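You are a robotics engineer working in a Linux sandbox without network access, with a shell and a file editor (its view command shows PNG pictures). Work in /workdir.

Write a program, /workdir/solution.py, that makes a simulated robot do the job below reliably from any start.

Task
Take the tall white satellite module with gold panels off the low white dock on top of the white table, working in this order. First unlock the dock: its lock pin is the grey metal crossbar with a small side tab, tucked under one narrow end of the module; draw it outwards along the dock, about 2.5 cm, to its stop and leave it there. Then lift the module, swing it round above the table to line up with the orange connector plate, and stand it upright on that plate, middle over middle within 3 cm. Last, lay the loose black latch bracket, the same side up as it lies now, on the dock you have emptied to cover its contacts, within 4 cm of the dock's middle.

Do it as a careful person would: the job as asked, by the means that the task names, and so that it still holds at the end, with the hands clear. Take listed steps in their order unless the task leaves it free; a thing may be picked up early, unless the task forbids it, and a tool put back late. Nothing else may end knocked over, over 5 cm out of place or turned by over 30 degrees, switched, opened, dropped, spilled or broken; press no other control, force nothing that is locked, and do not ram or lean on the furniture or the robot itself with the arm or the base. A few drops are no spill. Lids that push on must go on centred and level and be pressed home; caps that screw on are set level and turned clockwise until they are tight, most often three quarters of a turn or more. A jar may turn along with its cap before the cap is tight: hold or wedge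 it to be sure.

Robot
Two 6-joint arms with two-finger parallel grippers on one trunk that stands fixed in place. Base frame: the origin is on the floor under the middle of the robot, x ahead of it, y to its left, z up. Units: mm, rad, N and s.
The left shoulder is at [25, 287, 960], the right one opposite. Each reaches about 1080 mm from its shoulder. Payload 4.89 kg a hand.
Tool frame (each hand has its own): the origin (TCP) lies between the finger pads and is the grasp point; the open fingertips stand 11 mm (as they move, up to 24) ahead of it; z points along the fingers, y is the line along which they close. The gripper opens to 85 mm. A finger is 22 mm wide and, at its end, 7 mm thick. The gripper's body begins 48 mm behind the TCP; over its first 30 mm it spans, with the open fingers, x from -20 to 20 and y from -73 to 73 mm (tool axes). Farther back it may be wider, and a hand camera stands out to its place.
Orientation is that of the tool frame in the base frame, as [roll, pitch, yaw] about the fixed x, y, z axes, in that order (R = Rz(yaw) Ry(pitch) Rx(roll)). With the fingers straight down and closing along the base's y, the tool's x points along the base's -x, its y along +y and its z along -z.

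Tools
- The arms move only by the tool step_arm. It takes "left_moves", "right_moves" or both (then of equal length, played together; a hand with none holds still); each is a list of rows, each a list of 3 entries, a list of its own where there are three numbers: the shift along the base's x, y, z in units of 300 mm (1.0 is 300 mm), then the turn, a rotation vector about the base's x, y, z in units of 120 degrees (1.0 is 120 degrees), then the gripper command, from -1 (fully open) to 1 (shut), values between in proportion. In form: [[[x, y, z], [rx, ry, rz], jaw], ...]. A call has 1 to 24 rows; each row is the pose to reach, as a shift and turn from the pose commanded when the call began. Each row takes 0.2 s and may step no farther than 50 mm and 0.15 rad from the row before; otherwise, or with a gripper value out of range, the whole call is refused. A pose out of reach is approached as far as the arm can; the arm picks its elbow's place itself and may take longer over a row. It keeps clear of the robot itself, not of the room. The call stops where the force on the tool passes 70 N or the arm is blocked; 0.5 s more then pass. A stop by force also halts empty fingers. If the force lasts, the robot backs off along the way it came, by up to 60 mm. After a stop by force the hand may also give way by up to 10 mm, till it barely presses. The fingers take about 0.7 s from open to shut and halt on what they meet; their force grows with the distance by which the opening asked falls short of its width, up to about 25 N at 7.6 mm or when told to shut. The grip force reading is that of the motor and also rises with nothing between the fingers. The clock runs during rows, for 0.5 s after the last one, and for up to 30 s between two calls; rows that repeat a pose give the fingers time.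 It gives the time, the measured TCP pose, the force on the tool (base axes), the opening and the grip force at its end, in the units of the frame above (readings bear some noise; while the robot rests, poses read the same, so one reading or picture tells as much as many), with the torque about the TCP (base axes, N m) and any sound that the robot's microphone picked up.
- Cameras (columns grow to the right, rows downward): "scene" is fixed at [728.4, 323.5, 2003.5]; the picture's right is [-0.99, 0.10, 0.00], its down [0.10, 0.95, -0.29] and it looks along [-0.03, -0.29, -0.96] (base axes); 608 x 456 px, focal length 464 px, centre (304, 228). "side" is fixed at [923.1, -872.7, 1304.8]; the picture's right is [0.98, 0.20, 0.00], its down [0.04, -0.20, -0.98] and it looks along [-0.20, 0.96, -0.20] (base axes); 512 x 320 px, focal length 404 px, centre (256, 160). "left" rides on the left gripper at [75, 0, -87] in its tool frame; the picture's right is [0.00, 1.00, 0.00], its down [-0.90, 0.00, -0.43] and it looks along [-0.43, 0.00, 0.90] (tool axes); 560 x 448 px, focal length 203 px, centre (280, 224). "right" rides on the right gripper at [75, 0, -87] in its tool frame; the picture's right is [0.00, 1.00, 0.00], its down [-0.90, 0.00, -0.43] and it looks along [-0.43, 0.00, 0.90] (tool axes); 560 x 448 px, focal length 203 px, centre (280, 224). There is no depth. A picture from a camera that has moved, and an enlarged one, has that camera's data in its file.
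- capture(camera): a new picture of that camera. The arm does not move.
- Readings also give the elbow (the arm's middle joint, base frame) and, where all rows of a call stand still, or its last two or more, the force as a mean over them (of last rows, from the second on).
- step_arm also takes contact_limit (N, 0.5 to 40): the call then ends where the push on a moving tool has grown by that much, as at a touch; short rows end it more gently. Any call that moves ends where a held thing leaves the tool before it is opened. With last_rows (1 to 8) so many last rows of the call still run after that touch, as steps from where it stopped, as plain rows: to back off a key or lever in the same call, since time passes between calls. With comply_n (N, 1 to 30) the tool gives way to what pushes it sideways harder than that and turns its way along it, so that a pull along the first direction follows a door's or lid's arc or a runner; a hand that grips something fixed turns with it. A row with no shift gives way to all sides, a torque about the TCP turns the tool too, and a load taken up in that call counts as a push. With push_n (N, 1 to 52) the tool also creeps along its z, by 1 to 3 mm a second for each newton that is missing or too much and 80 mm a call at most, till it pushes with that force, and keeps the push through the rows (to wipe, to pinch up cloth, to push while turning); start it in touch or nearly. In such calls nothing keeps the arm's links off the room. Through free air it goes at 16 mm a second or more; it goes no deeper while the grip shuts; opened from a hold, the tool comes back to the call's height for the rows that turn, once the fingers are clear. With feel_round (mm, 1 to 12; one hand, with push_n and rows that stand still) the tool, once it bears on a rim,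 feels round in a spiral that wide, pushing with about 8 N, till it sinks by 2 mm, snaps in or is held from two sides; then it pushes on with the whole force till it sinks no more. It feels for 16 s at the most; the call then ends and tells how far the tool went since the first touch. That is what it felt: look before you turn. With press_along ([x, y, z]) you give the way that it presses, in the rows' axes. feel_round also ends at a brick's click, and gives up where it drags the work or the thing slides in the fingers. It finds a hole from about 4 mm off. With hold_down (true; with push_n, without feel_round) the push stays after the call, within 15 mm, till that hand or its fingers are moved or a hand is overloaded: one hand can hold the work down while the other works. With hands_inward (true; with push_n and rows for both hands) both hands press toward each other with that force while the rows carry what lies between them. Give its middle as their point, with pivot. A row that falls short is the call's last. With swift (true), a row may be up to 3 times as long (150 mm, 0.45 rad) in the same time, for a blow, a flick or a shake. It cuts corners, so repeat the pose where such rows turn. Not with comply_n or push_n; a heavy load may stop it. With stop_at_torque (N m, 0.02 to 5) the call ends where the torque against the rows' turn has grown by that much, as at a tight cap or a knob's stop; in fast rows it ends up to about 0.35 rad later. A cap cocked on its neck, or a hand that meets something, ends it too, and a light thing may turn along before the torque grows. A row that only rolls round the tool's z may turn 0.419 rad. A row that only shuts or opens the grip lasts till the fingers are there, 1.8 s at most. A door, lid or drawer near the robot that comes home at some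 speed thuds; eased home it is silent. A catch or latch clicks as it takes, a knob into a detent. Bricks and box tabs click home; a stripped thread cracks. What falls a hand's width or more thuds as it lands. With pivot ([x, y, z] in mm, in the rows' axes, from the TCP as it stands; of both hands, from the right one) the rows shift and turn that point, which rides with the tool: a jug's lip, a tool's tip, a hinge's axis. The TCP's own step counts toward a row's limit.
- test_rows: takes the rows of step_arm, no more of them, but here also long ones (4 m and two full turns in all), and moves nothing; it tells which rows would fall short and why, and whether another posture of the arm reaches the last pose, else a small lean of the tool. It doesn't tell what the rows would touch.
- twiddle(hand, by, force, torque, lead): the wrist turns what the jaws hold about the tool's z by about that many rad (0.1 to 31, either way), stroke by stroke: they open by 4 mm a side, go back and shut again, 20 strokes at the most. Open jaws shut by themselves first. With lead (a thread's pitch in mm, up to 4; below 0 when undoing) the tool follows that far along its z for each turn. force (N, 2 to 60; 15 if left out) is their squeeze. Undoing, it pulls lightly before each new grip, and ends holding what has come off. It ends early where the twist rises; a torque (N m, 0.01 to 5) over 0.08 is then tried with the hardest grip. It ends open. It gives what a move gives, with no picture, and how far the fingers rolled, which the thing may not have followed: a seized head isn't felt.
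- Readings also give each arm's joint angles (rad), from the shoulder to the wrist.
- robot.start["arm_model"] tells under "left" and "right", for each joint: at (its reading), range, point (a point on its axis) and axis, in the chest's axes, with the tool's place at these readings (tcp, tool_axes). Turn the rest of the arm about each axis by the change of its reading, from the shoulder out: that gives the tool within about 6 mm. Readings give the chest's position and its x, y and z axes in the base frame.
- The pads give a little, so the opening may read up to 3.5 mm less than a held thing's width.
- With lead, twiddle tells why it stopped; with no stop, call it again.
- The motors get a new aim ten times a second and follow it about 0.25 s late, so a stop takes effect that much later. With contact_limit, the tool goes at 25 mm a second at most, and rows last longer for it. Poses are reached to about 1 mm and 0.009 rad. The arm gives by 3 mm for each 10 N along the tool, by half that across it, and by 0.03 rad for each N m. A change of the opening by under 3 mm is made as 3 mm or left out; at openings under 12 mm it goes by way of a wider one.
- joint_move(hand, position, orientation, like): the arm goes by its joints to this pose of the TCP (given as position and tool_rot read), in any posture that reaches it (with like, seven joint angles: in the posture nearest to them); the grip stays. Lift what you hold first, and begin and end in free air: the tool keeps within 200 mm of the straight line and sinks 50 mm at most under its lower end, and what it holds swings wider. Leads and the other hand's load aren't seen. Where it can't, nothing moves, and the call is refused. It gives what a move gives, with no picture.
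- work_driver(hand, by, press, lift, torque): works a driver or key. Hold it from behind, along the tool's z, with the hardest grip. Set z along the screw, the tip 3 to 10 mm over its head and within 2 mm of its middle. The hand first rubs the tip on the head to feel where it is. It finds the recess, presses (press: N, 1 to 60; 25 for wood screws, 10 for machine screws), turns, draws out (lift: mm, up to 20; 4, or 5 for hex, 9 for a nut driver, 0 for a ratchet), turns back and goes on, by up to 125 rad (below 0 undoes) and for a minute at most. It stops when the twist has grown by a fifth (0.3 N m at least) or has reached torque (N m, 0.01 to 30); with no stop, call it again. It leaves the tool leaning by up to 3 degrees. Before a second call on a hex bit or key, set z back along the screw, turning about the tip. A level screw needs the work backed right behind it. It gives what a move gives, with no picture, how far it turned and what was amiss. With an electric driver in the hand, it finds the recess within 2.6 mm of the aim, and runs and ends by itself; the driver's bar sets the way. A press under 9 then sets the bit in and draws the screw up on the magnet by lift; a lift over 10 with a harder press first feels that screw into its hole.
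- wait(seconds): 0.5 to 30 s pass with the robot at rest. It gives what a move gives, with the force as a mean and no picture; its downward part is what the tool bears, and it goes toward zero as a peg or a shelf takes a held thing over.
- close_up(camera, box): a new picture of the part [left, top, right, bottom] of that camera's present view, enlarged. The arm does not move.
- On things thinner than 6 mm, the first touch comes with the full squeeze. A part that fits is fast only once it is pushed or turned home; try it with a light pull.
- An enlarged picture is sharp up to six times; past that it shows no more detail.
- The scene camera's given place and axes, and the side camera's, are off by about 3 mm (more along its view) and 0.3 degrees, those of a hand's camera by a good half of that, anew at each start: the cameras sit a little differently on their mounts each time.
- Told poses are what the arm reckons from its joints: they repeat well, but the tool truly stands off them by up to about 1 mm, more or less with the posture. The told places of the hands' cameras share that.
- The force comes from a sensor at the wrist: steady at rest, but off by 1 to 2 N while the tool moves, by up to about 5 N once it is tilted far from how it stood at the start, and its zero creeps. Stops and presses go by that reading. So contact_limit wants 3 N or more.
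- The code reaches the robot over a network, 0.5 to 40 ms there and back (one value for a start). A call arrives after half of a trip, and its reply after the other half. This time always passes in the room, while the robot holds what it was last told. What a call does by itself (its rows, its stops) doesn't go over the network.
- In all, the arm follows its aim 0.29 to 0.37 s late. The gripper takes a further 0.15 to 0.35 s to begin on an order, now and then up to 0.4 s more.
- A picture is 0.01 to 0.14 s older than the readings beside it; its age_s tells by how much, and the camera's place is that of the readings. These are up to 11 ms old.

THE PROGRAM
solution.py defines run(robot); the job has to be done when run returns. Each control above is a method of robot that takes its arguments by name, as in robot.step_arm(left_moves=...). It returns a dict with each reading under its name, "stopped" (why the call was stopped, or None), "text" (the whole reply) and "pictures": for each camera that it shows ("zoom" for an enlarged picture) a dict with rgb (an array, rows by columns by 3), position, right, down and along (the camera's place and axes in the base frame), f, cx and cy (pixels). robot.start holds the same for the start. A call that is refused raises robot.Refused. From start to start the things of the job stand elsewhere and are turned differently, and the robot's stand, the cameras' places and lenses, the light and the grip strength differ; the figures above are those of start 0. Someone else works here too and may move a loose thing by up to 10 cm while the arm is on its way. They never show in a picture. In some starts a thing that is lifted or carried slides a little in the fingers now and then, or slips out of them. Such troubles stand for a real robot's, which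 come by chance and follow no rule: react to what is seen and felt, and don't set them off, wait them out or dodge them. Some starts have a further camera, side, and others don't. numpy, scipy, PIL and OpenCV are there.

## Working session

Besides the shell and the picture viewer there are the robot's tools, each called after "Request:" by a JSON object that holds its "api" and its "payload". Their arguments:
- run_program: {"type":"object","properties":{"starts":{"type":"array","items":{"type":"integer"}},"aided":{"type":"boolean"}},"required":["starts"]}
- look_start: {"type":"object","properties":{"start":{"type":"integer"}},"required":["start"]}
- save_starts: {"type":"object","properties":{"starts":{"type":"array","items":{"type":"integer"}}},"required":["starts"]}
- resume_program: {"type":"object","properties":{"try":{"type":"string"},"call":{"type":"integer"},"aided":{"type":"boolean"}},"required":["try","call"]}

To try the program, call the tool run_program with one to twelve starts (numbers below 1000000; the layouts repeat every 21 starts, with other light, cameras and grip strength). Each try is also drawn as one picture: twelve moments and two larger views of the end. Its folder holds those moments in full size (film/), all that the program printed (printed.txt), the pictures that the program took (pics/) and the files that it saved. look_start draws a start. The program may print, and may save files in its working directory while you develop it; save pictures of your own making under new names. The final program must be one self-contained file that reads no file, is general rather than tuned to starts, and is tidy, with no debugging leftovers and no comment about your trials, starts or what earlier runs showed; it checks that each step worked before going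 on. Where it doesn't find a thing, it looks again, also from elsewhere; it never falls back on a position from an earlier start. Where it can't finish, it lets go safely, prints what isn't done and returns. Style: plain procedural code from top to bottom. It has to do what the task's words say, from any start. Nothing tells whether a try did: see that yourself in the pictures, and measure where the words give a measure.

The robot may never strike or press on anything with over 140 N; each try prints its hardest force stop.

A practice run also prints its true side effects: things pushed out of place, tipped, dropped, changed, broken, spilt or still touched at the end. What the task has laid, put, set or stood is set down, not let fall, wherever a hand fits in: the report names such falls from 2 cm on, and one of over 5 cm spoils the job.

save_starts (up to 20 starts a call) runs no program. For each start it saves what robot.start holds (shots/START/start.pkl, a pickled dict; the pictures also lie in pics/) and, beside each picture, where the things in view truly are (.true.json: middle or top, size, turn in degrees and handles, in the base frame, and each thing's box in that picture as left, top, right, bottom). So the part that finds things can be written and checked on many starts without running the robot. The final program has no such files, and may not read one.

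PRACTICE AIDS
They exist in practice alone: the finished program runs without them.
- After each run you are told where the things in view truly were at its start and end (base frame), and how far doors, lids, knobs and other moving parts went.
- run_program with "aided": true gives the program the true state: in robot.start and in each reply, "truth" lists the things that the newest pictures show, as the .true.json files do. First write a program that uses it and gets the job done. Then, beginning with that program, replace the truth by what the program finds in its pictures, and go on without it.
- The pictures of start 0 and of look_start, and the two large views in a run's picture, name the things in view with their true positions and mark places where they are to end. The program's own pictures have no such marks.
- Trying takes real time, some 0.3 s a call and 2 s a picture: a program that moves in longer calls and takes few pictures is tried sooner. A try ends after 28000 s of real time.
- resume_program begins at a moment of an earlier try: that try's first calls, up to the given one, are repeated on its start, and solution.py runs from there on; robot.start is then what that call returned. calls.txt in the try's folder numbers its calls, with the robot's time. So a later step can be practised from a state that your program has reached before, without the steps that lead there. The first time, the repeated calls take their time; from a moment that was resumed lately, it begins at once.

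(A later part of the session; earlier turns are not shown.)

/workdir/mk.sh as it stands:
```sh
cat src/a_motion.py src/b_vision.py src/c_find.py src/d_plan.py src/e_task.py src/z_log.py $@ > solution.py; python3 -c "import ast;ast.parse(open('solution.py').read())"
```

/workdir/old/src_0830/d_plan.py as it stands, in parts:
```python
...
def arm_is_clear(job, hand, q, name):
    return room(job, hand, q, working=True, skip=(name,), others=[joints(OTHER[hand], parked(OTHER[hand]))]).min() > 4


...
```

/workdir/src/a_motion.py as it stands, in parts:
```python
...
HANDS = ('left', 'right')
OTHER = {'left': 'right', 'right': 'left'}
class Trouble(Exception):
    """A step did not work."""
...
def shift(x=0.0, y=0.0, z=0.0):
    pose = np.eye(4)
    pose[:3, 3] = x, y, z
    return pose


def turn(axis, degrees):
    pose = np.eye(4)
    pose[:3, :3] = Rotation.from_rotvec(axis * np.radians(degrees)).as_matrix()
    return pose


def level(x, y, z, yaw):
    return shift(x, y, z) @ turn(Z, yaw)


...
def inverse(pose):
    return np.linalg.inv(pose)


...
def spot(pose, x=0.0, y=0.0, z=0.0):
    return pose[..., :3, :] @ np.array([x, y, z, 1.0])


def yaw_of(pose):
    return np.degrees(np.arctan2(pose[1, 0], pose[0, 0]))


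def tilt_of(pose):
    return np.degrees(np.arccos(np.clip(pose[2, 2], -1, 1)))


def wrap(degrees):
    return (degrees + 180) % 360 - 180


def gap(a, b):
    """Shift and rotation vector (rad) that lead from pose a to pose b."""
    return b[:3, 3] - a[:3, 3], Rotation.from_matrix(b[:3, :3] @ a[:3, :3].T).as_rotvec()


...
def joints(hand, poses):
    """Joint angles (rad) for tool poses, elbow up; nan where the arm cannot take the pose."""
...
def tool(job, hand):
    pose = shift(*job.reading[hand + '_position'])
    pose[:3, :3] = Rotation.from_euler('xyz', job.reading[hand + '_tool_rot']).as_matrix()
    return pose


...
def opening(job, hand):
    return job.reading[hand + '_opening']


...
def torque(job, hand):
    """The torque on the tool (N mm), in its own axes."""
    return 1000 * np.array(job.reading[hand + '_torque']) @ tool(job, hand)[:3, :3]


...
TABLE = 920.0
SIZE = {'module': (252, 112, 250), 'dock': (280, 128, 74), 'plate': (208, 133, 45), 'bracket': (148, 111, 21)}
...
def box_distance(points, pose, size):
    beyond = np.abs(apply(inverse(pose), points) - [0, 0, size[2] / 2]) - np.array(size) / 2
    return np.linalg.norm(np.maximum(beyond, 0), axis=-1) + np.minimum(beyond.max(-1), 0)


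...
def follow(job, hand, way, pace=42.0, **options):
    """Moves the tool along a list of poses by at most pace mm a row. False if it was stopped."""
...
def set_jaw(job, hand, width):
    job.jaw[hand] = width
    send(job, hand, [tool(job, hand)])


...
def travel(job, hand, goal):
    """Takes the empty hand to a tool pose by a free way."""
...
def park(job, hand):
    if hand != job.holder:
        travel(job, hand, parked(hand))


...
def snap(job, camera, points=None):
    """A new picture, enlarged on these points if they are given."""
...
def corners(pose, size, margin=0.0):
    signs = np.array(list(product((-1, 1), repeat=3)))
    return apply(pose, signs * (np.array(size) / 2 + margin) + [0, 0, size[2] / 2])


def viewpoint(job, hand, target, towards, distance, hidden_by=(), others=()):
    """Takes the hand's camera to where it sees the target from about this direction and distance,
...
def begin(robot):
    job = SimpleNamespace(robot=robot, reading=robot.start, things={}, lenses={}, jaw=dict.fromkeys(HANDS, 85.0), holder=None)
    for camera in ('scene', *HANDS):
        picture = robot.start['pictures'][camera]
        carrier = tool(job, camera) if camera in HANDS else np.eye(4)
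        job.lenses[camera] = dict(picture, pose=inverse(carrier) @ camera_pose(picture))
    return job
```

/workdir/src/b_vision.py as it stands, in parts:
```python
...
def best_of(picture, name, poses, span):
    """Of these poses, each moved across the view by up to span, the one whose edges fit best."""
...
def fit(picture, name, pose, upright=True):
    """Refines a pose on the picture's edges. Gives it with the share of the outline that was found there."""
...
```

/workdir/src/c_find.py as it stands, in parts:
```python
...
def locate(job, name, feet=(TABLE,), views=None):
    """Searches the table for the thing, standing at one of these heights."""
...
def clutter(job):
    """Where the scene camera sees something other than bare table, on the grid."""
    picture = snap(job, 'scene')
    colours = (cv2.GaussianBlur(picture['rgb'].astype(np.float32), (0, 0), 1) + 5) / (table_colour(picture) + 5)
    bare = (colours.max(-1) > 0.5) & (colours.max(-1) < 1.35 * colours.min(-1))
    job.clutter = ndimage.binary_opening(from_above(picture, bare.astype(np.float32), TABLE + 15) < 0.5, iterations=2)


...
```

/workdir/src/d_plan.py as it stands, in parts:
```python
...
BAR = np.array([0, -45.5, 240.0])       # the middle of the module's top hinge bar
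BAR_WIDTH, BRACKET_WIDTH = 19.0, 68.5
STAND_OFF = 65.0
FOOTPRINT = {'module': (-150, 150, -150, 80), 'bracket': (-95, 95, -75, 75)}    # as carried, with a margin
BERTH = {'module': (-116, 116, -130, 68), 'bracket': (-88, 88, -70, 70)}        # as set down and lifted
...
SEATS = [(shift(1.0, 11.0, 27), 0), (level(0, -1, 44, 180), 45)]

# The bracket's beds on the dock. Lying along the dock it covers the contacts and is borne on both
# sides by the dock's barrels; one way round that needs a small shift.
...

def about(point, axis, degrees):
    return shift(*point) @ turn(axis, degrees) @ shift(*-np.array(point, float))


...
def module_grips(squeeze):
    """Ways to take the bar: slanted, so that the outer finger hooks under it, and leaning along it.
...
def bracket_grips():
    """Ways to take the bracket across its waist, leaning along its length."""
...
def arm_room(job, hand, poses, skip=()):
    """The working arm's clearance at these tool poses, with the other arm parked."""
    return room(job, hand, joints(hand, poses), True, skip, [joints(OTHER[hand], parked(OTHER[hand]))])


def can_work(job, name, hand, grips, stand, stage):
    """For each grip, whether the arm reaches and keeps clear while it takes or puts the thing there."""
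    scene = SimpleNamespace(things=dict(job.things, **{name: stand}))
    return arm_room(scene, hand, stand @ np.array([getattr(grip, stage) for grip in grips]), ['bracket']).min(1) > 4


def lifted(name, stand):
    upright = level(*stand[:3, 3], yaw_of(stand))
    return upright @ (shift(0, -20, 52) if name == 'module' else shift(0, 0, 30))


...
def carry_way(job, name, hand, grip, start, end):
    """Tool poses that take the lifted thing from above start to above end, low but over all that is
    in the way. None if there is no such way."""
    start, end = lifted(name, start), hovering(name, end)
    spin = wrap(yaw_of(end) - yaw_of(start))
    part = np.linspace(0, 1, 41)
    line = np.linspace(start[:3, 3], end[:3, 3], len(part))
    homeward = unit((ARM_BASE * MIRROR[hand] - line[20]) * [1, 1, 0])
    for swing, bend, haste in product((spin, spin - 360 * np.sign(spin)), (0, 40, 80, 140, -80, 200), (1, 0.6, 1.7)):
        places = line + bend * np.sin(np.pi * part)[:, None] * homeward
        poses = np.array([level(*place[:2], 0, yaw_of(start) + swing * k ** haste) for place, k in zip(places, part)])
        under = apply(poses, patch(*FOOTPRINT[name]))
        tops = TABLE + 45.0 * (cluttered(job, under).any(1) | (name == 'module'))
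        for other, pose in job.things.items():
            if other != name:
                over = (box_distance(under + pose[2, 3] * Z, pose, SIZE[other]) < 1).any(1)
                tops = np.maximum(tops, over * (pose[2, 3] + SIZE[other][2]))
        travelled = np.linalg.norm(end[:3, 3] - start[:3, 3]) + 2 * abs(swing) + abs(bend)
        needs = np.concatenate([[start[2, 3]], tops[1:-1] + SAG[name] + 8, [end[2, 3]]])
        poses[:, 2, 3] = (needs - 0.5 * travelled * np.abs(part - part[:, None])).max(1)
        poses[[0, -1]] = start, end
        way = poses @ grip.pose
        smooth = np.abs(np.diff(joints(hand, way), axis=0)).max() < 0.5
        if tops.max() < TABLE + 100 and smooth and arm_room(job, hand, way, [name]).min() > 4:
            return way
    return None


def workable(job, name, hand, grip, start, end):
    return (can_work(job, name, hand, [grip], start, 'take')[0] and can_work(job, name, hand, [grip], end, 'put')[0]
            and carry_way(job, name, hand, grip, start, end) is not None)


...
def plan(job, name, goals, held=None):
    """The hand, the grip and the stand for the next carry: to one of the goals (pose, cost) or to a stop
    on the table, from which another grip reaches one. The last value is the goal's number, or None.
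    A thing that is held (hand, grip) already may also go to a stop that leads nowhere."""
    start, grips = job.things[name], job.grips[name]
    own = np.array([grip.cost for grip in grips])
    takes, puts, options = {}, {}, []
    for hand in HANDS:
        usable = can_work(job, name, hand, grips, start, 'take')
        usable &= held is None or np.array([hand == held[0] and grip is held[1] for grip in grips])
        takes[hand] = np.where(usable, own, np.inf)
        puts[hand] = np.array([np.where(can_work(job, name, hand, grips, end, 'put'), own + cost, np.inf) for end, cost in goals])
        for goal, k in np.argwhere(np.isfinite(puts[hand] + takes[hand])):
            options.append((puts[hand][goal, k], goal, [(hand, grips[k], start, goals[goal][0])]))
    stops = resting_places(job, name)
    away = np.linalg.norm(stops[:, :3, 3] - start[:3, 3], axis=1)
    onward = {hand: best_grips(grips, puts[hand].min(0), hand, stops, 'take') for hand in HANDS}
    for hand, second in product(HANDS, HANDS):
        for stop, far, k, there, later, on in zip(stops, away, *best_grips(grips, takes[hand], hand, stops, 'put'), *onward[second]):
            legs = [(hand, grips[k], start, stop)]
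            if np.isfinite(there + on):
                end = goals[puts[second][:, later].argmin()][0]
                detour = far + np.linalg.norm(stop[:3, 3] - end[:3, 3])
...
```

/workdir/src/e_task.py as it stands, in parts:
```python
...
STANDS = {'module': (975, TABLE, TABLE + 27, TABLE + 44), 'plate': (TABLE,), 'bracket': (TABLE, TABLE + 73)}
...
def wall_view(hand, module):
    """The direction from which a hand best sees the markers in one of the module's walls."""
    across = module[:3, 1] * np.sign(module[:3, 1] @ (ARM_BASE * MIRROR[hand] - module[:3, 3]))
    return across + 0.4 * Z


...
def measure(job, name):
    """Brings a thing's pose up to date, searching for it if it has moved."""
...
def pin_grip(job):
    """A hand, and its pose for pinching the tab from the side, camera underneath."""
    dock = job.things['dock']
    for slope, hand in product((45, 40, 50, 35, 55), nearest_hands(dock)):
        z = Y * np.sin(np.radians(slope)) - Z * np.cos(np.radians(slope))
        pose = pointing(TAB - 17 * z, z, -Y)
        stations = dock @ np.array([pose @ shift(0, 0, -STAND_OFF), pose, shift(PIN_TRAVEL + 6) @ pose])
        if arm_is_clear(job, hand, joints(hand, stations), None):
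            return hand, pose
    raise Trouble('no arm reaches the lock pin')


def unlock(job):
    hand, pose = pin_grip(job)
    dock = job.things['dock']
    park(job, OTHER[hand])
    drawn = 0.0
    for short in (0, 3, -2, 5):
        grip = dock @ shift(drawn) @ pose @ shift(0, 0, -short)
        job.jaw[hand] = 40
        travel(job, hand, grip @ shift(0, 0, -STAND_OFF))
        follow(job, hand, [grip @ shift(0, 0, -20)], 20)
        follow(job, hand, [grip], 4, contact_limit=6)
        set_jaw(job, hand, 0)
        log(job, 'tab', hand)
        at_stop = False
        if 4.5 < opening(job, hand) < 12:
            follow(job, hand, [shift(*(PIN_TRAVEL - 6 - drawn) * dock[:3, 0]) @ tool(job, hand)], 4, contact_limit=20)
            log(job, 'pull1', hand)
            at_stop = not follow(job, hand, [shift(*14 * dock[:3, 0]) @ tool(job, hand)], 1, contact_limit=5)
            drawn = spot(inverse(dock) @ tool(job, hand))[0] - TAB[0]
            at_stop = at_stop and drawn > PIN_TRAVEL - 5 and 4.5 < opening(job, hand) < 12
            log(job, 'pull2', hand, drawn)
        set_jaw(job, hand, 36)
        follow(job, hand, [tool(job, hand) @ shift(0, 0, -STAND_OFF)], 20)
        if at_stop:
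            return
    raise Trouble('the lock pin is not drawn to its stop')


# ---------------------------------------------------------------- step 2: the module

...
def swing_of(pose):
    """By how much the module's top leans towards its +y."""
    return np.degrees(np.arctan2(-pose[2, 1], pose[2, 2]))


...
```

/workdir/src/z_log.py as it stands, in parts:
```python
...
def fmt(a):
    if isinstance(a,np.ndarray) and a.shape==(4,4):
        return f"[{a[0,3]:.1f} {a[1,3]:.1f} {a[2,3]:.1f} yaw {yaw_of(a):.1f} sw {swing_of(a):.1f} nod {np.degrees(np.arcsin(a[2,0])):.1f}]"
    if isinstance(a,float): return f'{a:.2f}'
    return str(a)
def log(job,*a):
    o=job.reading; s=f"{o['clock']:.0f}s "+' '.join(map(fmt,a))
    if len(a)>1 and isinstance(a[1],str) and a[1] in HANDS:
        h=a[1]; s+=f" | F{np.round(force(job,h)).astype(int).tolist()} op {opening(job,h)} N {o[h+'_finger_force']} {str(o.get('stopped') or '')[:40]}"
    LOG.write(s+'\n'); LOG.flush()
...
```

```bash
cd /workdir; python3 - <<'E'
p='/workdir/src/d_plan.py'; s=open(p).read()
a=s.index("# The bracket's beds"); b=s.index("def about")
s=s[:a]+'''# The bracket's beds on the dock. Lying along the dock it covers the contacts and is borne by them and
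# by the dock's barrels. The beds off the middle are for an arm that cannot reach farther.
BEDS = [(level(x, y, 73, half_turn + twist), cost + half_turn / -30 + twist ** 2 / 30)
        for x, y, cost in ((0, 0, 6), (-15, -15, 26), (15, -15, 26)) for half_turn in (0, 180) for twist in range(-40, 41, 10)]


'''+s[b:]
s=s.replace('''def can_work(job, name, hand, grips, stand, stage):
    """For each grip, whether the arm reaches and keeps clear while it takes or puts the thing there."""
    scene = SimpleNamespace(things=dict(job.things, **{name: stand}))
    return arm_room(scene, hand, stand @ np.array([getattr(grip, stage) for grip in grips]), ['bracket']).min(1) > 4
''','''def tightness(job, name, hand, grips, stand, stage):
    """For each grip, a cost for how tight it is to take or put the thing there; inf if the arm cannot."""
    scene = SimpleNamespace(things=dict(job.things, **{name: stand}))
    clear = arm_room(scene, hand, stand @ np.array([getattr(grip, stage) for grip in grips]), ['bracket']).min(1)
    return np.where(clear > 0, 3 * np.maximum(10 - clear, 0), np.inf)
''')
s=s.replace("arm_room(job, hand, way, [name]).min() > 4","arm_room(job, hand, way, [name]).min() > 0")
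s=s.replace('''    return (can_work(job, name, hand, [grip], start, 'take')[0] and can_work(job, name, hand, [grip], end, 'put')[0]
            and carry_way(job, name, hand, grip, start, end) is not None)
''','''    cost = tightness(job, name, hand, [grip], start, 'take') + tightness(job, name, hand, [grip], end, 'put')
    return np.isfinite(cost[0]) and carry_way(job, name, hand, grip, start, end) is not None
''')
s=s.replace('''        usable = can_work(job, name, hand, grips, start, 'take')
        usable &= held is None or np.array([hand == held[0] and grip is held[1] for grip in grips])
        takes[hand] = np.where(usable, own, np.inf)
        puts[hand] = np.array([np.where(can_work(job, name, hand, grips, end, 'put'), own + cost, np.inf) for end, cost in goals])
        for goal, k in np.argwhere(np.isfinite(puts[hand] + takes[hand])):
            options.append((puts[hand][goal, k], goal, [(hand, grips[k], start, goals[goal][0])]))
''','''        allowed = [held is None or hand == held[0] and grip is held[1] for grip in grips]
        takes[hand] = np.where(allowed, own + tightness(job, name, hand, grips, start, 'take'), np.inf)
        puts[hand] = np.array([own + cost + tightness(job, name, hand, grips, end, 'put') for end, cost in goals])
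        direct = takes[hand] + puts[hand] - own
        for goal, k in np.argwhere(np.isfinite(direct)):
            options.append((direct[goal, k], goal, [(hand, grips[k], start, goals[goal][0])]))
''')
open(p,'w').write(s)

p='/workdir/src/e_task.py'; s=open(p).read()
s=s.replace("        if arm_is_clear(job, hand, joints(hand, stations), None):","        if arm_room(job, hand, stations).min() > 4:")
a=s.index("# ---------------------------------------------------------------- step 2")
s=s[:a]+'''# ---------------------------------------------------------------- carrying

def holds(job, hand, name):
    return 12 < opening(job, hand) < 36 if name == 'module' else abs(opening(job, hand) - BRACKET_WIDTH) < 8


def carry(job, hand, name, way, pace, **options):
    """Moves the held thing. False if it has left the fingers."""
    if not follow(job, hand, way, pace, **options) and holds(job, hand, name):
        raise Trouble(f'the arm was stopped while carrying the {name}')
    return holds(job, hand, name)


def release(job, hand, name):
    """Lets go and backs away."""
    set_jaw(job, hand, 48 if name == 'module' else 85)
    job.holder = None
    here = tool(job, hand)
    follow(job, hand, [here @ shift(0, 0, -STAND_OFF) if name == 'module' else shift(0, 0, 45) @ here], 15)


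# ---------------------------------------------------------------- step 2: the module

def lean_of(pose):
    """By how much the module's top leans towards its +y (its swing) and towards its +x (its nod)."""
    return np.degrees([np.arctan2(-pose[2, 1], pose[2, 2]), -np.arcsin(pose[2, 0])])


def leaning(point, swing, nod):
    return about(point, Y, nod) @ about(point, X, -swing)


def take_module(job, hand, grip):
    """Takes the module by its bar, as deep as the fingers go, and lifts it. False if it is not held."""
    stand = job.things['module']
    back, pose, rise, _ = stand @ np.array(grip.take)
    job.jaw[hand] = 48
    travel(job, hand, back)
    follow(job, hand, [pose @ shift(0, 0, -20)], 20)
    job.tare = torque(job, hand)
    if not follow(job, hand, [pose @ shift(0, 0, -6)], 4, contact_limit=5):
        log(job, 'early touch', hand)
        return False
    set_jaw(job, hand, grip.width + 6)
    follow(job, hand, [shift(*stand[:3, :3] @ grip.inward * 5) @ pose], 1, contact_limit=3)
    log(job, 'deep', hand, np.round(stand[:3, :3].T @ gap(pose, tool(job, hand))[0], 1))
    set_jaw(job, hand, 0)
    log(job, 'bar shut', hand)
    if not holds(job, hand, 'module'):
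        return False
    job.holder = hand
    return carry(job, hand, 'module', [rise, lifted('module', stand) @ grip.pose], 5, contact_limit=30)


def felt_module(job, hand, grip):
    """The held module's pose, as far as the torque of its weight about the bar tells."""
    lever = grip.pose[1, 3] - BAR[1] - (grip.pose[:3, :3] @ (torque(job, hand) - job.tare))[0] / MODULE_WEIGHT
    offset = BAR - [0, 0, SIZE['module'][2] / 2]
    swing = np.arctan2(-offset[1], offset[2]) - np.arcsin(np.clip(lever / np.linalg.norm(offset), -1, 1))
    return tool(job, hand) @ inverse(grip.pose) @ leaning(BAR, np.degrees(swing), 0)


def watch(job, hand, grip, with_plate):
    """The other hand's look at the held module, and at the plate under it: their poses as that camera
    sees them (None for a thing that is not there)."""
    felt, plate = felt_module(job, hand, grip), job.things['plate']
    upright = tool(job, hand) @ inverse(grip.pose)
    guesses = [upright @ leaning(BAR, swing, nod) for swing in range(-4, 34, 2) for nod in range(-6, 7, 2)]
    wanted = [corners(pose, SIZE['module'], 15) for pose in (felt, upright)] + [corners(plate, SIZE['plate'], 15)] * with_plate
    picture = snap(job, OTHER[hand], np.vstack(wanted))
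    module, share = fit(picture, 'module', best_of(picture, 'module', guesses, 9), upright=False)
    log(job, 'watch', 'module', hand, module, share, 'felt', lean_of(felt)[0])
    if share < 0.5 or not with_plate:
        return module if share >= 0.5 else None, None
    plate, share = fit(picture, 'plate', best_of(picture, 'plate', [plate @ turn(Z, twist) for twist in (-3, 0, 3)], 15))
    log(job, 'watch', 'plate', hand, plate, share)
    return module, plate if share > 0.4 else None


def roll_upright(job, hand, module, edge):
    """Rolls the module upright about the edge it has landed on and hands its weight over."""
    swing, nod = lean_of(module)
    pivot = np.add(edge, [75 * np.sign(nod), 0, 0])
    rolls = [module @ inverse(leaning(pivot, swing, nod)) @ leaning(pivot, swing * k, nod * k) @ inverse(module) for k in np.linspace(1, 0, 9)]
    here, bar = tool(job, hand), spot(module, *BAR)
    way = np.array(rolls) @ here
    if arm_room(job, hand, np.array([*way, way[-1] @ shift(0, 0, -STAND_OFF)]), ['module']).min() < 0:
        way = [shift(*spot(roll, *bar) - bar) @ here for roll in rolls]
        log(job, 'plain roll')
    follow(job, hand, way, 6)
    log(job, 'rolled', hand)
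    follow(job, hand, [shift(0, 0, -7) @ tool(job, hand)], 1, contact_limit=9)
    log(job, 'pressed', hand)


def stand_module(job, hand, grip, end, goal):
    """Stands the hovering module at its end pose, on a seat of the plate or on the table, under the other
    hand's eye. It may hang aslant, so it is landed on the edge that hangs lowest. False if it fails."""
    on_plate = goal is not None
    edge, clearance = ((0, 42, 0), 27) if goal == 0 else ((0, 54, 0), 14)
    job.things['module'] = felt_module(job, hand, grip)
    ahead = joints(hand, end @ np.array(grip.put))
    if not viewpoint(job, OTHER[hand], spot(end, 0, 0, 120), wall_view(OTHER[hand], end), 430, others=ahead):
        log(job, 'no viewpoint')
        return False
    for offset in (0, 2.5, -2.5, 5, -5):
        for _ in range(5):
            module, plate = watch(job, hand, grip, on_plate)
            if module is None or on_plate and plate is None:
                return False
            seat = level(*plate[:3, 3], yaw_of(plate)) @ SEATS[goal][0] @ shift(offset) if on_plate else end
            aim = shift(0, 0, clearance) @ seat @ leaning(edge, *lean_of(module))
            miss = spot(aim, *edge) - spot(module, *edge)
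            log(job, 'miss', hand, np.round(seat[:3, :3].T @ miss, 1), round(wrap(yaw_of(aim) - yaw_of(module)), 1))
            if np.linalg.norm(miss[:2]) < (1.2 if on_plate else 5) and abs(wrap(yaw_of(aim) - yaw_of(module))) < 1:
                break
            moved = aim @ inverse(module)
            slanted = [moved @ module @ about(BAR, X, more) @ inverse(module) @ tool(job, hand) for more in range(0, 21, 4)]
            slanted = [pose for pose in slanted if arm_room(job, hand, pose, ['module']) > 0]
            if not slanted or not carry(job, hand, 'module', slanted[:1], 10):
                return False
        else:
            return False
        above = tool(job, hand)
        follow(job, hand, [shift(0, 0, miss[2] - clearance - 8) @ above], 2, contact_limit=4)
        log(job, 'touch', hand, round(tool(job, hand)[2, 3] - above[2, 3], 1))
        module = watch(job, hand, grip, False)[0] if holds(job, hand, 'module') else None
        if module is not None and min(spot(module @ shift(x), *edge)[2] for x in (-75, 75)) - seat[2, 3] < 7:
            roll_upright(job, hand, module, edge)
            job.things['module'] = end
            if on_plate:
                job.things['plate'] = level(*plate[:2, 3], TABLE, yaw_of(plate))
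            return True
        if not carry(job, hand, 'module', [above], 6):
            return False
    return False


def module_is_seated(job):
    pose = inverse(job.things['plate']) @ job.things['module']
    log(job, 'module on plate', pose)
    return np.hypot(*pose[:2, 3]) < 24 and 18 < pose[2, 3] < 52 and tilt_of(pose) < 4 and abs(wrap(2 * yaw_of(pose))) < 16


def move_module(job):
    prices = [cost for _, cost in SEATS]

    def seats():
        return [(job.things['plate'] @ pose, price) for (pose, _), price in zip(SEATS, prices)]

    for _ in range(8):
        start = measure(job, 'module')
        if module_is_seated(job):
            return
        if box_distance(start[None, :3, 3], job.things['plate'], SIZE['plate']) > 40:
            measure(job, 'plate')
        hand, grip, end, goal = plan(job, 'module', seats())
        log(job, 'plan', job.note, goal, end)
        park(job, OTHER[hand])
        job.grip = grip
        held = take_module(job, hand, grip)
        for attempt in range(4):
            way = held and carry_way(job, 'module', hand, grip, start, end)
            held = held and carry(job, hand, 'module', way, 10)
            if not held or stand_module(job, hand, grip, end, goal) or not holds(job, hand, 'module'):
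                break
            log(job, 'back', hand)
            park(job, OTHER[hand])
            held = carry(job, hand, 'module', way[::-1], 10)
            job.things['module'] = start
            if held:
                before = job.things['plate']
                if np.linalg.norm(gap(before, measure(job, 'plate'))[0]) < 8 and goal is not None:
                    prices[goal] += 100
                _, _, end, goal = plan(job, 'module', seats(), (hand, grip))
                log(job, 'plan', job.note, goal, end)
                park(job, OTHER[hand])
        else:
            raise Trouble('the module cannot be stood on the plate')
        log(job, 'release', hand)
        release(job, hand, 'module')
    raise Trouble('the module is not standing on the plate')


# ---------------------------------------------------------------- step 3: the bracket

def take_bracket(job, hand, grip):
    """Takes the bracket across its waist after a last look at it, and lifts it. False if it is not held."""
    stand = job.things['bracket']
    job.jaw[hand] = 85
    travel(job, hand, stand @ grip.take[0])
    picture = snap(job, hand, corners(stand, SIZE['bracket'], 25))
    seen, share = fit(picture, 'bracket', best_of(picture, 'bracket', [stand], 9))
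    log(job, 'last look', hand, inverse(stand) @ seen, share)
    if share < 0.35:
        return False
    pose = stand @ grip.pose
    follow(job, hand, [shift(0, 0, 30) @ pose], 20)
    follow(job, hand, [pose], 4, contact_limit=5)
    if np.linalg.norm(gap(tool(job, hand), pose)[0]) > 4:
        log(job, 'early touch', hand, np.round(gap(tool(job, hand), pose)[0], 1))
        return False
    set_jaw(job, hand, 0)
    log(job, 'waist shut', hand)
    if not holds(job, hand, 'bracket'):
        return False
    job.holder = hand
    return carry(job, hand, 'bracket', [lifted('bracket', stand) @ grip.pose], 8)


def bracket_is_laid(job):
    pose = inverse(job.things['dock']) @ job.things['bracket']
    log(job, 'bracket on dock', pose)
    return np.hypot(*pose[:2, 3]) < 32 and pose[2, 3] > 55 and tilt_of(pose) < 8


def move_bracket(job):
    for _ in range(8):
        start = measure(job, 'bracket')
        if bracket_is_laid(job):
            return
        hand, grip, end, goal = plan(job, 'bracket', [(job.things['dock'] @ pose, cost) for pose, cost in BEDS])
        log(job, 'plan', job.note, goal, end)
        park(job, OTHER[hand])
        job.grip = grip
        if take_bracket(job, hand, grip) and carry(job, hand, 'bracket', carry_way(job, 'bracket', hand, grip, start, end), 14):
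            follow(job, hand, [shift(0, 0, -5) @ end @ grip.pose], 2, contact_limit=4)
            log(job, 'laid', hand, np.round(gap(end @ grip.pose, tool(job, hand))[0], 1))
            job.things['bracket'] = end
        release(job, hand, 'bracket')
    raise Trouble('the bracket is not lying on the dock')


# ---------------------------------------------------------------- the job

def survey(job):
    """Finds the things. The dock is hidden under the module, which stands squarely on it."""
    for hand in HANDS:
        park(job, hand)
    for name in ('module', 'plate', 'bracket'):
        locate(job, name, STANDS[name][:1])
    clutter(job)
    module = measure(job, 'module')
    job.things['dock'] = level(*module[:2, 3], TABLE, yaw_of(module))


def put_down(job):
    """Sets down whatever is held, right where it is."""
    hand = job.holder
    name = next((name for name in ('module', 'bracket') if hand and holds(job, hand, name)), None)
    if name == 'module':
        module = felt_module(job, hand, job.grip)
        held = inverse(tool(job, hand)) @ module
    if name:
        follow(job, hand, [shift(0, 0, -160) @ tool(job, hand)], 4, contact_limit=4)
        if name == 'module':
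            roll_upright(job, hand, tool(job, hand) @ held, (0, 54, 0))
        release(job, hand, name)


def run(robot):
    job = begin(robot)
    steps = [(survey, 'find the things'), (unlock, 'unlock the dock'), (move_module, 'stand the module on the plate'),
             (move_bracket, 'lay the bracket on the dock'), (move_module, 'check that the module still stands on the plate')]
    try:
        while steps:
            steps[0][0](job)
            steps.pop(0)
    except (Trouble, robot.Refused) as trouble:
        print(f'Stopped: {trouble}. Not done:', '; '.join(text for _, text in steps))
        log(job, 'STOPPED', trouble)
    try:
        put_down(job)
        for hand in HANDS:
            park(job, hand)
    except (Trouble, robot.Refused) as trouble:
        print(f'The arms are not parked: {trouble}')
'''
s=s.replace("""        if at_stop:
            return
""","""        if at_stop:
            job.grips = {'module': module_grips(squeeze), 'bracket': bracket_grips()}
            return
""")
s=s.replace("""        log(job, 'tab', hand)
""","""        squeeze = job.reading[hand + '_finger_force']
        log(job, 'tab', hand)
""")
open(p,'w').write(s)
p='/workdir/src/d_plan.py'; s=open(p).read()
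s=s.replace("STAND_OFF = 65.0\n","MODULE_WEIGHT = 14.0\nSTAND_OFF = 65.0\n")
open(p,'w').write(s)
p='/workdir/src/z_log.py'; s=open(p).read()
s=s.replace("sw {swing_of(a):.1f} nod {np.degrees(np.arcsin(a[2,0])):.1f}","sw {lean_of(a)[0]:.1f} nod {lean_of(a)[1]:.1f}")
open(p,'w').write(s)
E
sh mk.sh;  OMP_NUM_THREADS=1 python3 t3.py 26
```

```text
N 26.0
0 m:r(25, -30) c68 ->(-140,-170,-0) | m:l(15, 0) c11 ->goal0 | b:r35 c19 ->goal170 5s
1 m:l(25, 0) c18 ->goal0 | b:l-25 c21 ->goal-160 3s
2 m:r(20, -10) c57 ->(-185,-170,-0) | m:l(10, 0) c11 ->goal0 | b:r10 c1 ->goal-180 4s
3 m:r(30, -40) c123 ->(-125,-215,30) | m:l(25, 50) c53 ->goal0 | b:r-45 c45 ->goal-20 4s
4 m:r(20, -10) c58 ->(85,-215,-0) | m:l(15, 0) c11 ->goal0 | b:r10 c1 ->goal-180 4s
5 m:l(10, 0) c11 ->goal0 | b:l0 c0 ->goal-180 3s
6 m:r(25, 0) c18 ->goal0 | b:r10 c1 ->goal-180 4s
7 m:r(15, -20) c15 ->goal0 | b:r0 c0 ->goal-180 2s
8 m:l(20, 10) c15 ->goal0 | b:l10 c57 ->goal10 3s
9 m:r(25, -20) c22 ->goal0 | b:r0 c0 ->goal-180 3s
10 m:r(30, -30) c78 ->(190,-200,-15) | m:l(15, 0) c11 ->goal0 | b:l0 c52 ->(115,-185,90) | b:r40 c23 ->goal170 6s
11 m:l(15, -20) c15 ->goal0 | b:l0 c0 ->goal-180 2s
12 m:r(35, 10) c79 ->goal-180 | b:r0 c0 ->goal-180 3s
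13 m:r(10, -10) c63 ->(-290,-110,-45) | m:l(15, -30) c20 ->goal0 | b:r0 c0 ->goal-180 4s
14 m:r(30, 40) c85 ->goal-180 | b:r0 c0 ->goal-180 10s
15 m:r(30, -40) c136 ->(-215,-200,-15) | m:l(15, -30) c65 ->goal-180 | b:r0 c67 ->(115,-170,180) | b:r45 c39 ->goal160 7s
16 m:r(10, -20) c56 ->(-170,-230,-60) | m:l(10, 0) c11 ->goal0 | b:r0 c0 ->goal-180 4s
17 m:r(15, -10) c54 ->(-260,-200,-0) | m:l(10, 0) c11 ->goal0 | b:r0 c0 ->goal-180 4s
18 m:l(10, 0) c11 ->goal0 | b:l0 c0 ->goal-180 2s
19 m:l(25, 0) c18 ->goal0 | b:r40 c20 ->goal-180 2s
20 m:r(20, -10) c109 ->(-185,-170,-0) | m:l(20, 20) c63 ->goal-180 | b:r10 c1 ->goal-180 4s
```

Request:
{"api": "run_program", "payload": {"starts": [320,322,323,327]}}

```text
start 320: the program ran to its end; ended at 190 s after 99 calls; force stops 0; side effects: none; picture: runs/031_start320/film.png
truly, at the start (base frame, mm): corner dock lock pin middle [832.0, 383.0, 985.0], slid to 26.0 (shut 0.0, open 26.0); satellite module middle [815.0, 447.0, 1100.0], turned -62.0 degrees; spare connector plate middle [474.0, 581.0, 942.0], turned -52.0 degrees; small latch bracket middle [717.0, 267.0, 930.0], turned 67.0 degrees; corner dock middle [815.0, 447.0, 956.0], turned -62.0 degrees
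truly, at the end (base frame, mm): corner dock lock pin middle [844.0, 360.0, 985.0], slid to 0.0 (shut 0.0, open 26.0); satellite module middle [484.0, 588.0, 1072.0], turned -52.0 degrees; spare connector plate middle [474.0, 581.0, 942.0], turned -52.0 degrees; small latch bracket middle [812.0, 449.0, 1005.0], turned 118.0 degrees; corner dock middle [815.0, 447.0, 956.0], turned -62.0 degrees
truly, parts that move: corner dock lock pin slides from 0 (shut) to 26 (open) mm: 26 at the start, -0 to 26 on the way, 0 at the end; corner dock contact block slides from 0 (shut) to 3 (open) mm: -0 at the start, -0 to -0 on the way, -0 at the end

start 322: the program ran to its end; ended at 146 s after 71 calls; force stops 0; side effects: none; picture: runs/031_start322/film.png
truly, at the start (base frame, mm): corner dock lock pin middle [789.0, -529.0, 985.0], slid to 26.0 (shut 0.0, open 26.0); satellite module middle [822.0, -472.0, 1100.0], turned -107.0 degrees; spare connector plate middle [813.0, 3.0, 942.0], turned -110.0 degrees; small latch bracket middle [632.0, -398.0, 930.0], turned -21.0 degrees; corner dock middle [822.0, -472.0, 956.0], turned -107.0 degrees
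truly, at the end (base frame, mm): corner dock lock pin middle [781.0, -554.0, 985.0], slid to -0.0 (shut 0.0, open 26.0); satellite module middle [825.0, 0.0, 1072.0], turned -110.0 degrees; spare connector plate middle [813.0, 3.0, 942.0], turned -110.0 degrees; small latch bracket middle [819.0, -467.0, 1005.0], turned 73.0 degrees; corner dock middle [822.0, -472.0, 956.0], turned -107.0 degrees
truly, parts that move: corner dock lock pin slides from 0 (shut) to 26 (open) mm: 26 at the start, -0 to 26 on the way, -0 at the end; corner dock contact block slides from 0 (shut) to 3 (open) mm: -0 at the start, -0 to -0 on the way, -0 at the end

start 323: the program ran to its end; ended at 143 s after 68 calls; force stops 0; side effects: none; picture: runs/031_start323/film.png
truly, at the start (base frame, mm): corner dock lock pin middle [932.0, 183.0, 985.0], slid to 26.0 (shut 0.0, open 26.0); satellite module middle [915.0, 247.0, 1100.0], turned -62.0 degrees; spare connector plate middle [585.0, 409.0, 942.0], turned -67.0 degrees; small latch bracket middle [732.0, 95.0, 930.0], turned 163.0 degrees; corner dock middle [915.0, 247.0, 956.0], turned -62.0 degrees
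truly, at the end (base frame, mm): corner dock lock pin middle [944.0, 160.0, 985.0], slid to 0.0 (shut 0.0, open 26.0); satellite module middle [596.0, 413.0, 1072.0], turned -67.0 degrees; spare connector plate middle [585.0, 409.0, 942.0], turned -67.0 degrees; small latch bracket middle [894.0, 255.0, 1005.0], turned -52.0 degrees; corner dock middle [915.0, 247.0, 956.0], turned -62.0 degrees
truly, parts that move: corner dock lock pin slides from 0 (shut) to 26 (open) mm: 26 at the start, -0 to 26 on the way, 0 at the end; corner dock contact block slides from 0 (shut) to 3 (open) mm: -0 at the start, -0 to -0 on the way, -0 at the end

start 327: the program ran to its end; ended at 189 s after 118 calls; force stops 0; side effects: none; picture: runs/031_start327/film.png
truly, at the start (base frame, mm): corner dock lock pin middle [860.0, -317.0, 985.0], slid to 26.0 (shut 0.0, open 26.0); satellite module middle [893.0, -259.0, 1100.0], turned -107.0 degrees; spare connector plate middle [740.0, 140.0, 942.0], turned 145.0 degrees; small latch bracket middle [739.0, -189.0, 930.0], turned -122.0 degrees; corner dock middle [893.0, -259.0, 956.0], turned -107.0 degrees
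truly, at the end (base frame, mm): corner dock lock pin middle [852.0, -342.0, 985.0], slid to -0.0 (shut 0.0, open 26.0); satellite module middle [739.0, 139.0, 1089.0], turned -35.0 degrees; spare connector plate middle [740.0, 140.0, 942.0], turned 145.0 degrees; small latch bracket middle [775.0, -232.0, 960.0], turned 174.0 degrees; corner dock middle [893.0, -259.0, 956.0], turned -107.0 degrees
truly, parts that move: corner dock lock pin slides from 0 (shut) to 26 (open) mm: 26 at the start, -0 to 26 on the way, -0 at the end; corner dock contact block slides from 0 (shut) to 3 (open) mm: -0 at the start, -0 to -0 on the way, -0 at the end
Stopped: the bracket was not found. Not done: lay the bracket on the dock; check that the module still stands on the plate
```

```bash
cd /workdir; for d in runs/031*; do echo "#### $d"; cat $d/printed.txt | tail -12; grep -v -E "pull1|tab" $d/log.txt | cut -c1-165; done
```

```text
#### runs/031_start320
12s inspect module left [812.5 447.4 974.3 yaw -62.2 sw 0.2 nod 0.3] 1.00
25s pull2 left 27.09 | F[0, 1, 0] op 7.9 N 44.6 stopped in row 12 (left hand): the force
31s inspect module left [812.1 447.1 974.3 yaw -62.3 sw 0.2 nod 0.3] 1.00
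31s module on plate [308.8 183.8 55.0 yaw -10.1 sw -0.0 nod -0.0]
35s inspect plate left [472.4 579.4 921.6 yaw -52.6 sw 0.1 nod 0.0] 0.99
35s plan (np.float64(4.16), [('l', (20, 0))]) 0 [481.8 585.3 947.0 yaw -52.6 sw -0.0 nod -0.0]
48s deep left [-0.1  0.7 -1.7] | F[1, 0, 1] op 30.7 N 0.7 stopped in row 12 (left hand): the force
49s bar shut left | F[2, 0, 4] op 23.8 N 45.3 
51s release left | F[1, 0, 0] op 0.0 N 36.7 stopped in row 10 (left hand): the held 
58s inspect module left [806.3 446.0 970.2 yaw -59.0 sw 0.4 nod -0.3] 0.46
59s inspect module left [800.5 437.6 977.7 yaw -61.5 sw 0.2 nod -2.0] 1.00
59s module on plate [311.9 174.4 57.7 yaw -8.9 sw 0.2 nod -2.0]
63s inspect plate left [474.1 580.0 922.6 yaw -52.6 sw 0.0 nod -0.0] 0.99
63s plan (np.float64(4.16), [('l', (20, 0))]) 0 [483.4 585.9 947.0 yaw -52.6 sw -0.0 nod -0.0]
75s deep left [ 0.2  0.8 -1.3] | F[0, 0, 1] op 30.4 N 0.0 stopped in row 12 (left hand): the force
77s bar shut left | F[0, 0, 3] op 23.8 N 45.2 
79s release left | F[0, 0, 0] op 0.0 N 32.2 stopped in row 9 (left hand): the held t
85s inspect module left [792.1 438.8 974.6 yaw -62.7 sw 0.2 nod 0.3] 1.00
85s module on plate [305.5 166.8 55.0 yaw -10.1 sw -0.0 nod -0.0]
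89s inspect plate left [473.8 580.1 922.4 yaw -52.6 sw 0.1 nod 0.0] 0.98
89s plan (np.float64(4.16), [('l', (20, 0))]) 0 [483.1 586.0 947.0 yaw -52.6 sw -0.0 nod -0.0]
102s deep left [-0.2  0.9 -1.5] | F[0, 0, 1] op 30.0 N 1.0 stopped in row 12 (left hand): the force
103s bar shut left | F[-1, 0, 2] op 23.8 N 44.5 
122s watch module left [480.7 585.1 1000.2 yaw -52.2 sw 0.6 nod -0.5] 0.92 felt -6.16
122s watch plate left [472.0 581.0 921.3 yaw -52.1 sw -0.0 nod 0.1] 0.74
122s miss left [ -1.2   1.6 -24.4] 0.10 | F[2, 0, -14] op 23.8 N 44.8 
124s watch module left [482.3 586.9 976.3 yaw -52.3 sw 0.1 nod -0.5] 0.96 felt -1.66
124s watch plate left [472.1 580.3 921.5 yaw -52.2 sw 0.1 nod 0.0] 0.66
124s miss left [-0.2 -1.2 -0.7] 0.10 | F[1, 0, -14] op 23.8 N 44.9 
129s touch left -27.90 | F[0, -1, -12] op 23.8 N 44.5 stopped in row 17 (left hand): the force
129s watch module left [482.9 587.6 948.6 yaw -52.2 sw -0.1 nod -0.3] 1.00 felt 0.41
130s rolled left | F[1, 0, -12] op 23.8 N 44.8 
132s pressed left | F[0, -1, -11] op 23.8 N 44.5 stopped in row 6 (left hand): the force 
132s release left | F[0, -1, -11] op 23.8 N 44.5 stopped in row 6 (left hand): the force 
145s inspect module left [483.5 586.5 947.4 yaw -52.5 sw 0.0 nod 0.2] 0.86
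145s module on plate [2.2 12.9 27.0 yaw -0.4 sw -0.0 nod -0.0]
148s inspect bracket left [715.6 265.6 920.2 yaw 66.6 sw -0.1 nod -0.0] 0.80
148s bracket on dock [115.5 -170.6 0.0 yaw 128.8 sw -0.0 nod -0.0]
148s plan (np.float64(0.0), [('l', 0)]) 13 [812.6 447.3 993.0 yaw 117.8 sw -0.0 nod -0.0]
158s last look left [2.6 0.0 1.4 yaw 0.1 sw -0.0 nod -0.1] 0.83 | F[0, 0, 0] op 84.8 N 0.0 
164s waist shut left | F[0, 0, 0] op 68.3 N 43.6 
175s laid left [ 0.3 -0.1  0.7] | F[0, 0, 1] op 68.3 N 44.5 stopped in row 10 (left hand): the force
181s inspect bracket left [811.8 450.0 996.2 yaw 117.6 sw -0.0 nod 0.0] 0.68
181s bracket on dock [-2.7 0.5 73.0 yaw 179.8 sw -0.0 nod -0.0]
186s inspect module left [482.0 587.7 946.2 yaw -52.5 sw 0.2 nod 0.2] 1.00
186s module on plate [0.4 12.5 27.0 yaw -0.3 sw -0.0 nod -0.0]
#### runs/031_start322
11s inspect module right [817.7 -472.2 970.5 yaw -107.5 sw 0.4 nod -0.2] 1.00
22s pull2 right 24.92 | F[0, 1, 1] op 8.0 N 34.6 stopped in row 10 (right hand): the forc
29s inspect module right [817.5 -472.1 970.6 yaw -107.3 sw 0.5 nod -0.2] 1.00
29s module on plate [443.9 168.0 55.0 yaw 2.1 sw -0.0 nod -0.0]
38s inspect plate left [812.5 0.4 918.6 yaw -109.9 sw 0.0 nod -0.2] 0.89
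38s plan (np.float64(5.66), [('r', (20, -10))]) 0 [822.6 -4.2 947.0 yaw -109.9 sw -0.0 nod -0.0]
57s deep right [ 0.6  0.9 -1.5] | F[-1, 0, 1] op 30.8 N 0.1 stopped in row 13 (right hand): the forc
58s bar shut right | F[2, -1, 4] op 23.6 N 35.2 
79s watch module right [824.6 -4.1 1001.1 yaw -109.8 sw -0.0 nod 0.1] 1.00 felt -3.90
79s watch plate right [816.5 1.2 921.8 yaw -109.8 sw 0.0 nod -0.0] 0.79
79s miss right [ -1.2   1.6 -25.3] -0.10 | F[0, 0, -13] op 23.6 N 35.4 
81s watch module right [826.0 -4.8 976.0 yaw -110.3 sw 0.3 nod -0.4] 1.00 felt -2.21
81s watch plate right [817.0 1.3 921.4 yaw -109.9 sw 0.1 nod -0.1] 0.65
81s miss right [-1.9  0.5 -0.4] 0.40 | F[0, 1, -13] op 23.6 N 35.2 
82s watch module right [827.5 -2.7 974.6 yaw -109.9 sw 0.2 nod -0.1] 0.98 felt -2.78
82s watch plate right [816.8 1.3 921.6 yaw -109.8 sw 0.0 nod 0.0] 0.63
82s miss right [ 0.7 -0.4  1.1] 0.20 | F[-1, 0, -13] op 23.6 N 34.2 
86s touch right -25.80 | F[-1, 0, -10] op 23.6 N 34.8 stopped in row 17 (right hand): the forc
86s watch module right [828.0 -1.6 948.9 yaw -109.8 sw 0.2 nod 0.0] 0.94 felt 0.43
88s rolled right | F[0, 0, -11] op 23.6 N 34.6 
90s pressed right | F[0, 0, -9] op 23.6 N 34.4 stopped in row 7 (right hand): the force
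90s release right | F[0, 0, -9] op 23.6 N 34.4 stopped in row 7 (right hand): the force
102s inspect module right [820.5 -1.2 942.7 yaw -110.2 sw 0.5 nod -0.3] 1.00
102s module on plate [1.0 4.4 27.0 yaw -0.4 sw -0.0 nod -0.0]
105s inspect bracket right [627.3 -398.9 919.2 yaw -20.6 sw 0.0 nod 0.2] 0.92
105s bracket on dock [-12.7 -203.7 0.0 yaw 86.8 sw -0.0 nod -0.0]
105s plan (np.float64(0.0), [('r', 0)]) 13 [817.8 -472.2 993.0 yaw 72.5 sw -0.0 nod -0.0]
109s last look right [-0.3 2.4 1.3 yaw 0.1 sw 0.1 nod 0.1] 0.85 | F[-1, 0, 0] op 85.1 N 0.0 
115s waist shut right | F[0, 0, 0] op 68.8 N 34.8 
129s laid right [-0.   0.1  0.2] | F[0, 0, 1] op 68.8 N 34.4 stopped in row 11 (right hand): the forc
134s inspect bracket right [817.1 -472.2 996.7 yaw 73.2 sw -0.1 nod -0.0] 0.65
134s bracket on dock [0.3 -0.6 73.0 yaw -179.3 sw -0.0 nod -0.0]
138s inspect module right [826.4 -1.8 952.1 yaw -109.6 sw -0.7 nod -0.0] 0.87
138s module on plate [-0.4 9.9 27.0 yaw 0.1 sw -0.0 nod -0.0]
#### runs/031_start323
12s inspect module left [915.1 248.9 976.1 yaw -62.1 sw 0.0 nod 0.0] 1.00
24s pull2 left 27.41 | F[-2, 0, -3] op 8.0 N 22.6 stopped in row 12 (left hand): the force
30s inspect module left [915.0 249.4 976.5 yaw -62.3 sw 0.1 nod -0.1] 1.00
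30s module on plate [275.7 243.0 55.0 yaw 4.2 sw -0.0 nod -0.0]
33s inspect plate left [585.7 410.2 920.3 yaw -66.6 sw 0.0 nod 0.0] 0.99
33s plan (np.float64(17.86), [('l', (20, 10))]) 0 [596.2 413.6 947.0 yaw -66.6 sw -0.0 nod -0.0]
45s deep left [-0.6  0.5 -1.1] | F[0, 0, -1] op 30.8 N 0.0 stopped in row 12 (left hand): the force
46s bar shut left | F[-4, -1, 1] op 23.6 N 22.9 
67s watch module left [550.5 394.2 995.8 yaw -66.4 sw 12.0 nod -0.1] 0.94 felt 11.86
67s watch plate left [583.5 412.0 924.7 yaw -66.4 sw -0.0 nod 0.0] 0.65
67s miss left [-2.1 49.3 -8.3] -0.10 | F[-1, 0, -15] op 25.6 N 22.6 
69s watch module left [595.6 415.8 987.4 yaw -66.5 sw 11.9 nod -0.1] 1.00 felt 15.93
69s watch plate left [584.1 411.6 924.9 yaw -66.6 sw -0.0 nod -0.0] 0.79
69s miss left [ 0.3 -0.4  0.2] -0.10 | F[-2, 0, -16] op 25.6 N 22.8 
74s touch left -27.90 | F[-1, 0, -14] op 25.6 N 22.6 stopped in row 18 (left hand): the force
74s watch module left [596.9 417.2 959.9 yaw -66.5 sw 11.4 nod 0.0] 0.94 felt 17.90
77s rolled left | F[-1, 0, -10] op 25.6 N 22.5 
79s pressed left | F[0, 0, -9] op 25.6 N 22.3 stopped in row 7 (left hand): the force 
79s release left | F[0, 0, -9] op 25.6 N 22.3 stopped in row 7 (left hand): the force 
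93s inspect module left [596.0 414.3 947.0 yaw -66.2 sw -0.0 nod -0.1] 0.98
93s module on plate [2.3 12.0 27.0 yaw 0.3 sw -0.0 nod -0.0]
97s inspect bracket left [732.0 94.9 918.8 yaw 162.7 sw -0.0 nod -0.1] 0.89
97s bracket on dock [50.6 -233.8 0.0 yaw -135.1 sw -0.0 nod -0.0]
97s plan (np.float64(57.12907257846912), [('l', 10)]) 23 [894.8 255.2 993.0 yaw -52.1 sw -0.0 nod -0.0]
103s last look left [-0.7 -0.8 -0.8 yaw -0.1 sw 0.0 nod -0.1] 0.85 | F[1, 0, 0] op 85.2 N 0.1 
109s waist shut left | F[0, 0, 0] op 68.4 N 23.0 
128s laid left [ 0.1 -0.3  0.9] | F[0, 0, 1] op 68.4 N 23.0 stopped in row 10 (left hand): the force
134s inspect bracket left [895.0 256.4 993.7 yaw -52.4 sw 0.0 nod -0.1] 0.85
134s bracket on dock [-16.0 -14.3 73.0 yaw 9.7 sw -0.0 nod -0.0]
138s inspect module left [595.9 414.2 946.5 yaw -66.5 sw 0.1 nod -0.1] 1.00
138s module on plate [2.3 11.9 27.0 yaw 0.1 sw -0.0 nod -0.0]
#### runs/031_start327
Stopped: the bracket was not found. Not done: lay the bracket on the dock; check that the module still stands on the plate
11s inspect module right [893.0 -259.7 974.5 yaw -107.3 sw 0.2 nod -0.0] 0.96
24s pull2 right 25.74 | F[2, 3, 2] op 8.0 N 36.8 stopped in row 11 (right hand): the forc
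30s inspect module right [893.8 -259.8 974.5 yaw -107.2 sw 0.1 nod 0.0] 1.00
30s module on plate [-356.3 238.6 55.0 yaw 107.7 sw -0.0 nod -0.0]
38s inspect plate left [739.8 139.2 922.6 yaw 144.9 sw -0.1 nod 0.0] 0.90
38s plan (np.float64(52.26), [('r', (25, 0))]) 1 [740.4 140.0 964.0 yaw -35.1 sw -0.0 nod -0.0]
56s deep right [ 0.1  1.2 -1.9] | F[1, 1, 3] op 31.6 N 0.1 stopped in row 13 (right hand): the forc
58s bar shut right | F[-1, 1, 4] op 24.8 N 36.7 
77s watch module right [706.8 93.2 1005.0 yaw -35.1 sw 14.3 nod -0.2] 0.98 felt 24.38
77s watch plate right [739.6 139.7 920.4 yaw 145.1 sw 0.0 nod -0.0] 0.52
77s miss right [ -0.   59.6 -13.3] 0.20 | F[-1, 0, -15] op 26.4 N 37.1 
80s watch module right [745.3 144.2 988.2 yaw -35.2 sw 13.8 nod -0.6] 0.90 felt 20.42
80s watch plate right [739.7 139.8 920.3 yaw 145.0 sw -0.0 nod 0.0] 0.63
80s miss right [-2.5 -4.2  3.1] 0.30 | F[-1, 1, -15] op 26.8 N 36.2 
81s watch module right [740.0 141.3 991.9 yaw -34.7 sw 14.1 nod -0.5] 0.90 felt 18.88
81s watch plate right [739.8 139.9 920.2 yaw 145.1 sw 0.0 nod -0.0] 0.63
81s miss right [ 0.7  1.4 -0.5] -0.20 | F[-1, 0, -15] op 26.8 N 36.5 
83s watch module right [741.0 142.2 991.3 yaw -34.7 sw 14.1 nod -0.5] 0.95 felt 16.85
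83s watch plate right [739.9 139.8 920.1 yaw 145.1 sw -0.0 nod -0.0] 0.63
83s miss right [ 0.5  0.1 -0. ] -0.20 | F[-1, 0, -16] op 26.8 N 36.9 
86s touch right -12.80 | F[-1, 0, -12] op 26.8 N 37.1 stopped in row 11 (right hand): the forc
86s watch module right [740.2 142.5 978.4 yaw -34.6 sw 14.0 nod -0.2] 0.98 felt 17.51
90s rolled right | F[-3, 0, -6] op 26.8 N 36.9 
92s pressed right | F[-2, 1, -6] op 26.8 N 37.0 stopped in row 9 (right hand): the force
92s release right | F[-2, 1, -6] op 26.8 N 37.0 stopped in row 9 (right hand): the force
104s inspect module left [737.5 138.6 964.8 yaw -34.7 sw 0.3 nod -0.2] 0.91
104s module on plate [1.3 2.3 44.0 yaw -179.8 sw -0.0 nod -0.0]
113s inspect bracket right [740.4 -188.6 917.4 yaw -122.4 sw 0.0 nod -0.0] 0.98
113s bracket on dock [-22.3 -167.0 0.0 yaw -15.0 sw -0.0 nod -0.0]
113s plan (np.float64(0.0), [('r', 0)]) 13 [893.1 -259.7 993.0 yaw 72.7 sw -0.0 nod -0.0]
119s last look right [0.2 -0.7 -2.2 yaw -0.0 sw 0.0 nod -0.1] 0.84 | F[0, 0, 0] op 85.2 N 0.3 
125s waist shut right | F[0, 0, 0] op 68.4 N 37.2 
139s    !! right 11.40 stopped in row 14 (right hand): the held thing left the tool; the commanded pose is now the measured one [0.06 0.78 0.78 1.57 1.57 1.02] | F[1
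146s inspect bracket right [754.2 -198.6 933.2 yaw -117.5 sw 0.0 nod -0.0] 0.08
188s STOPPED the bracket was not found
```

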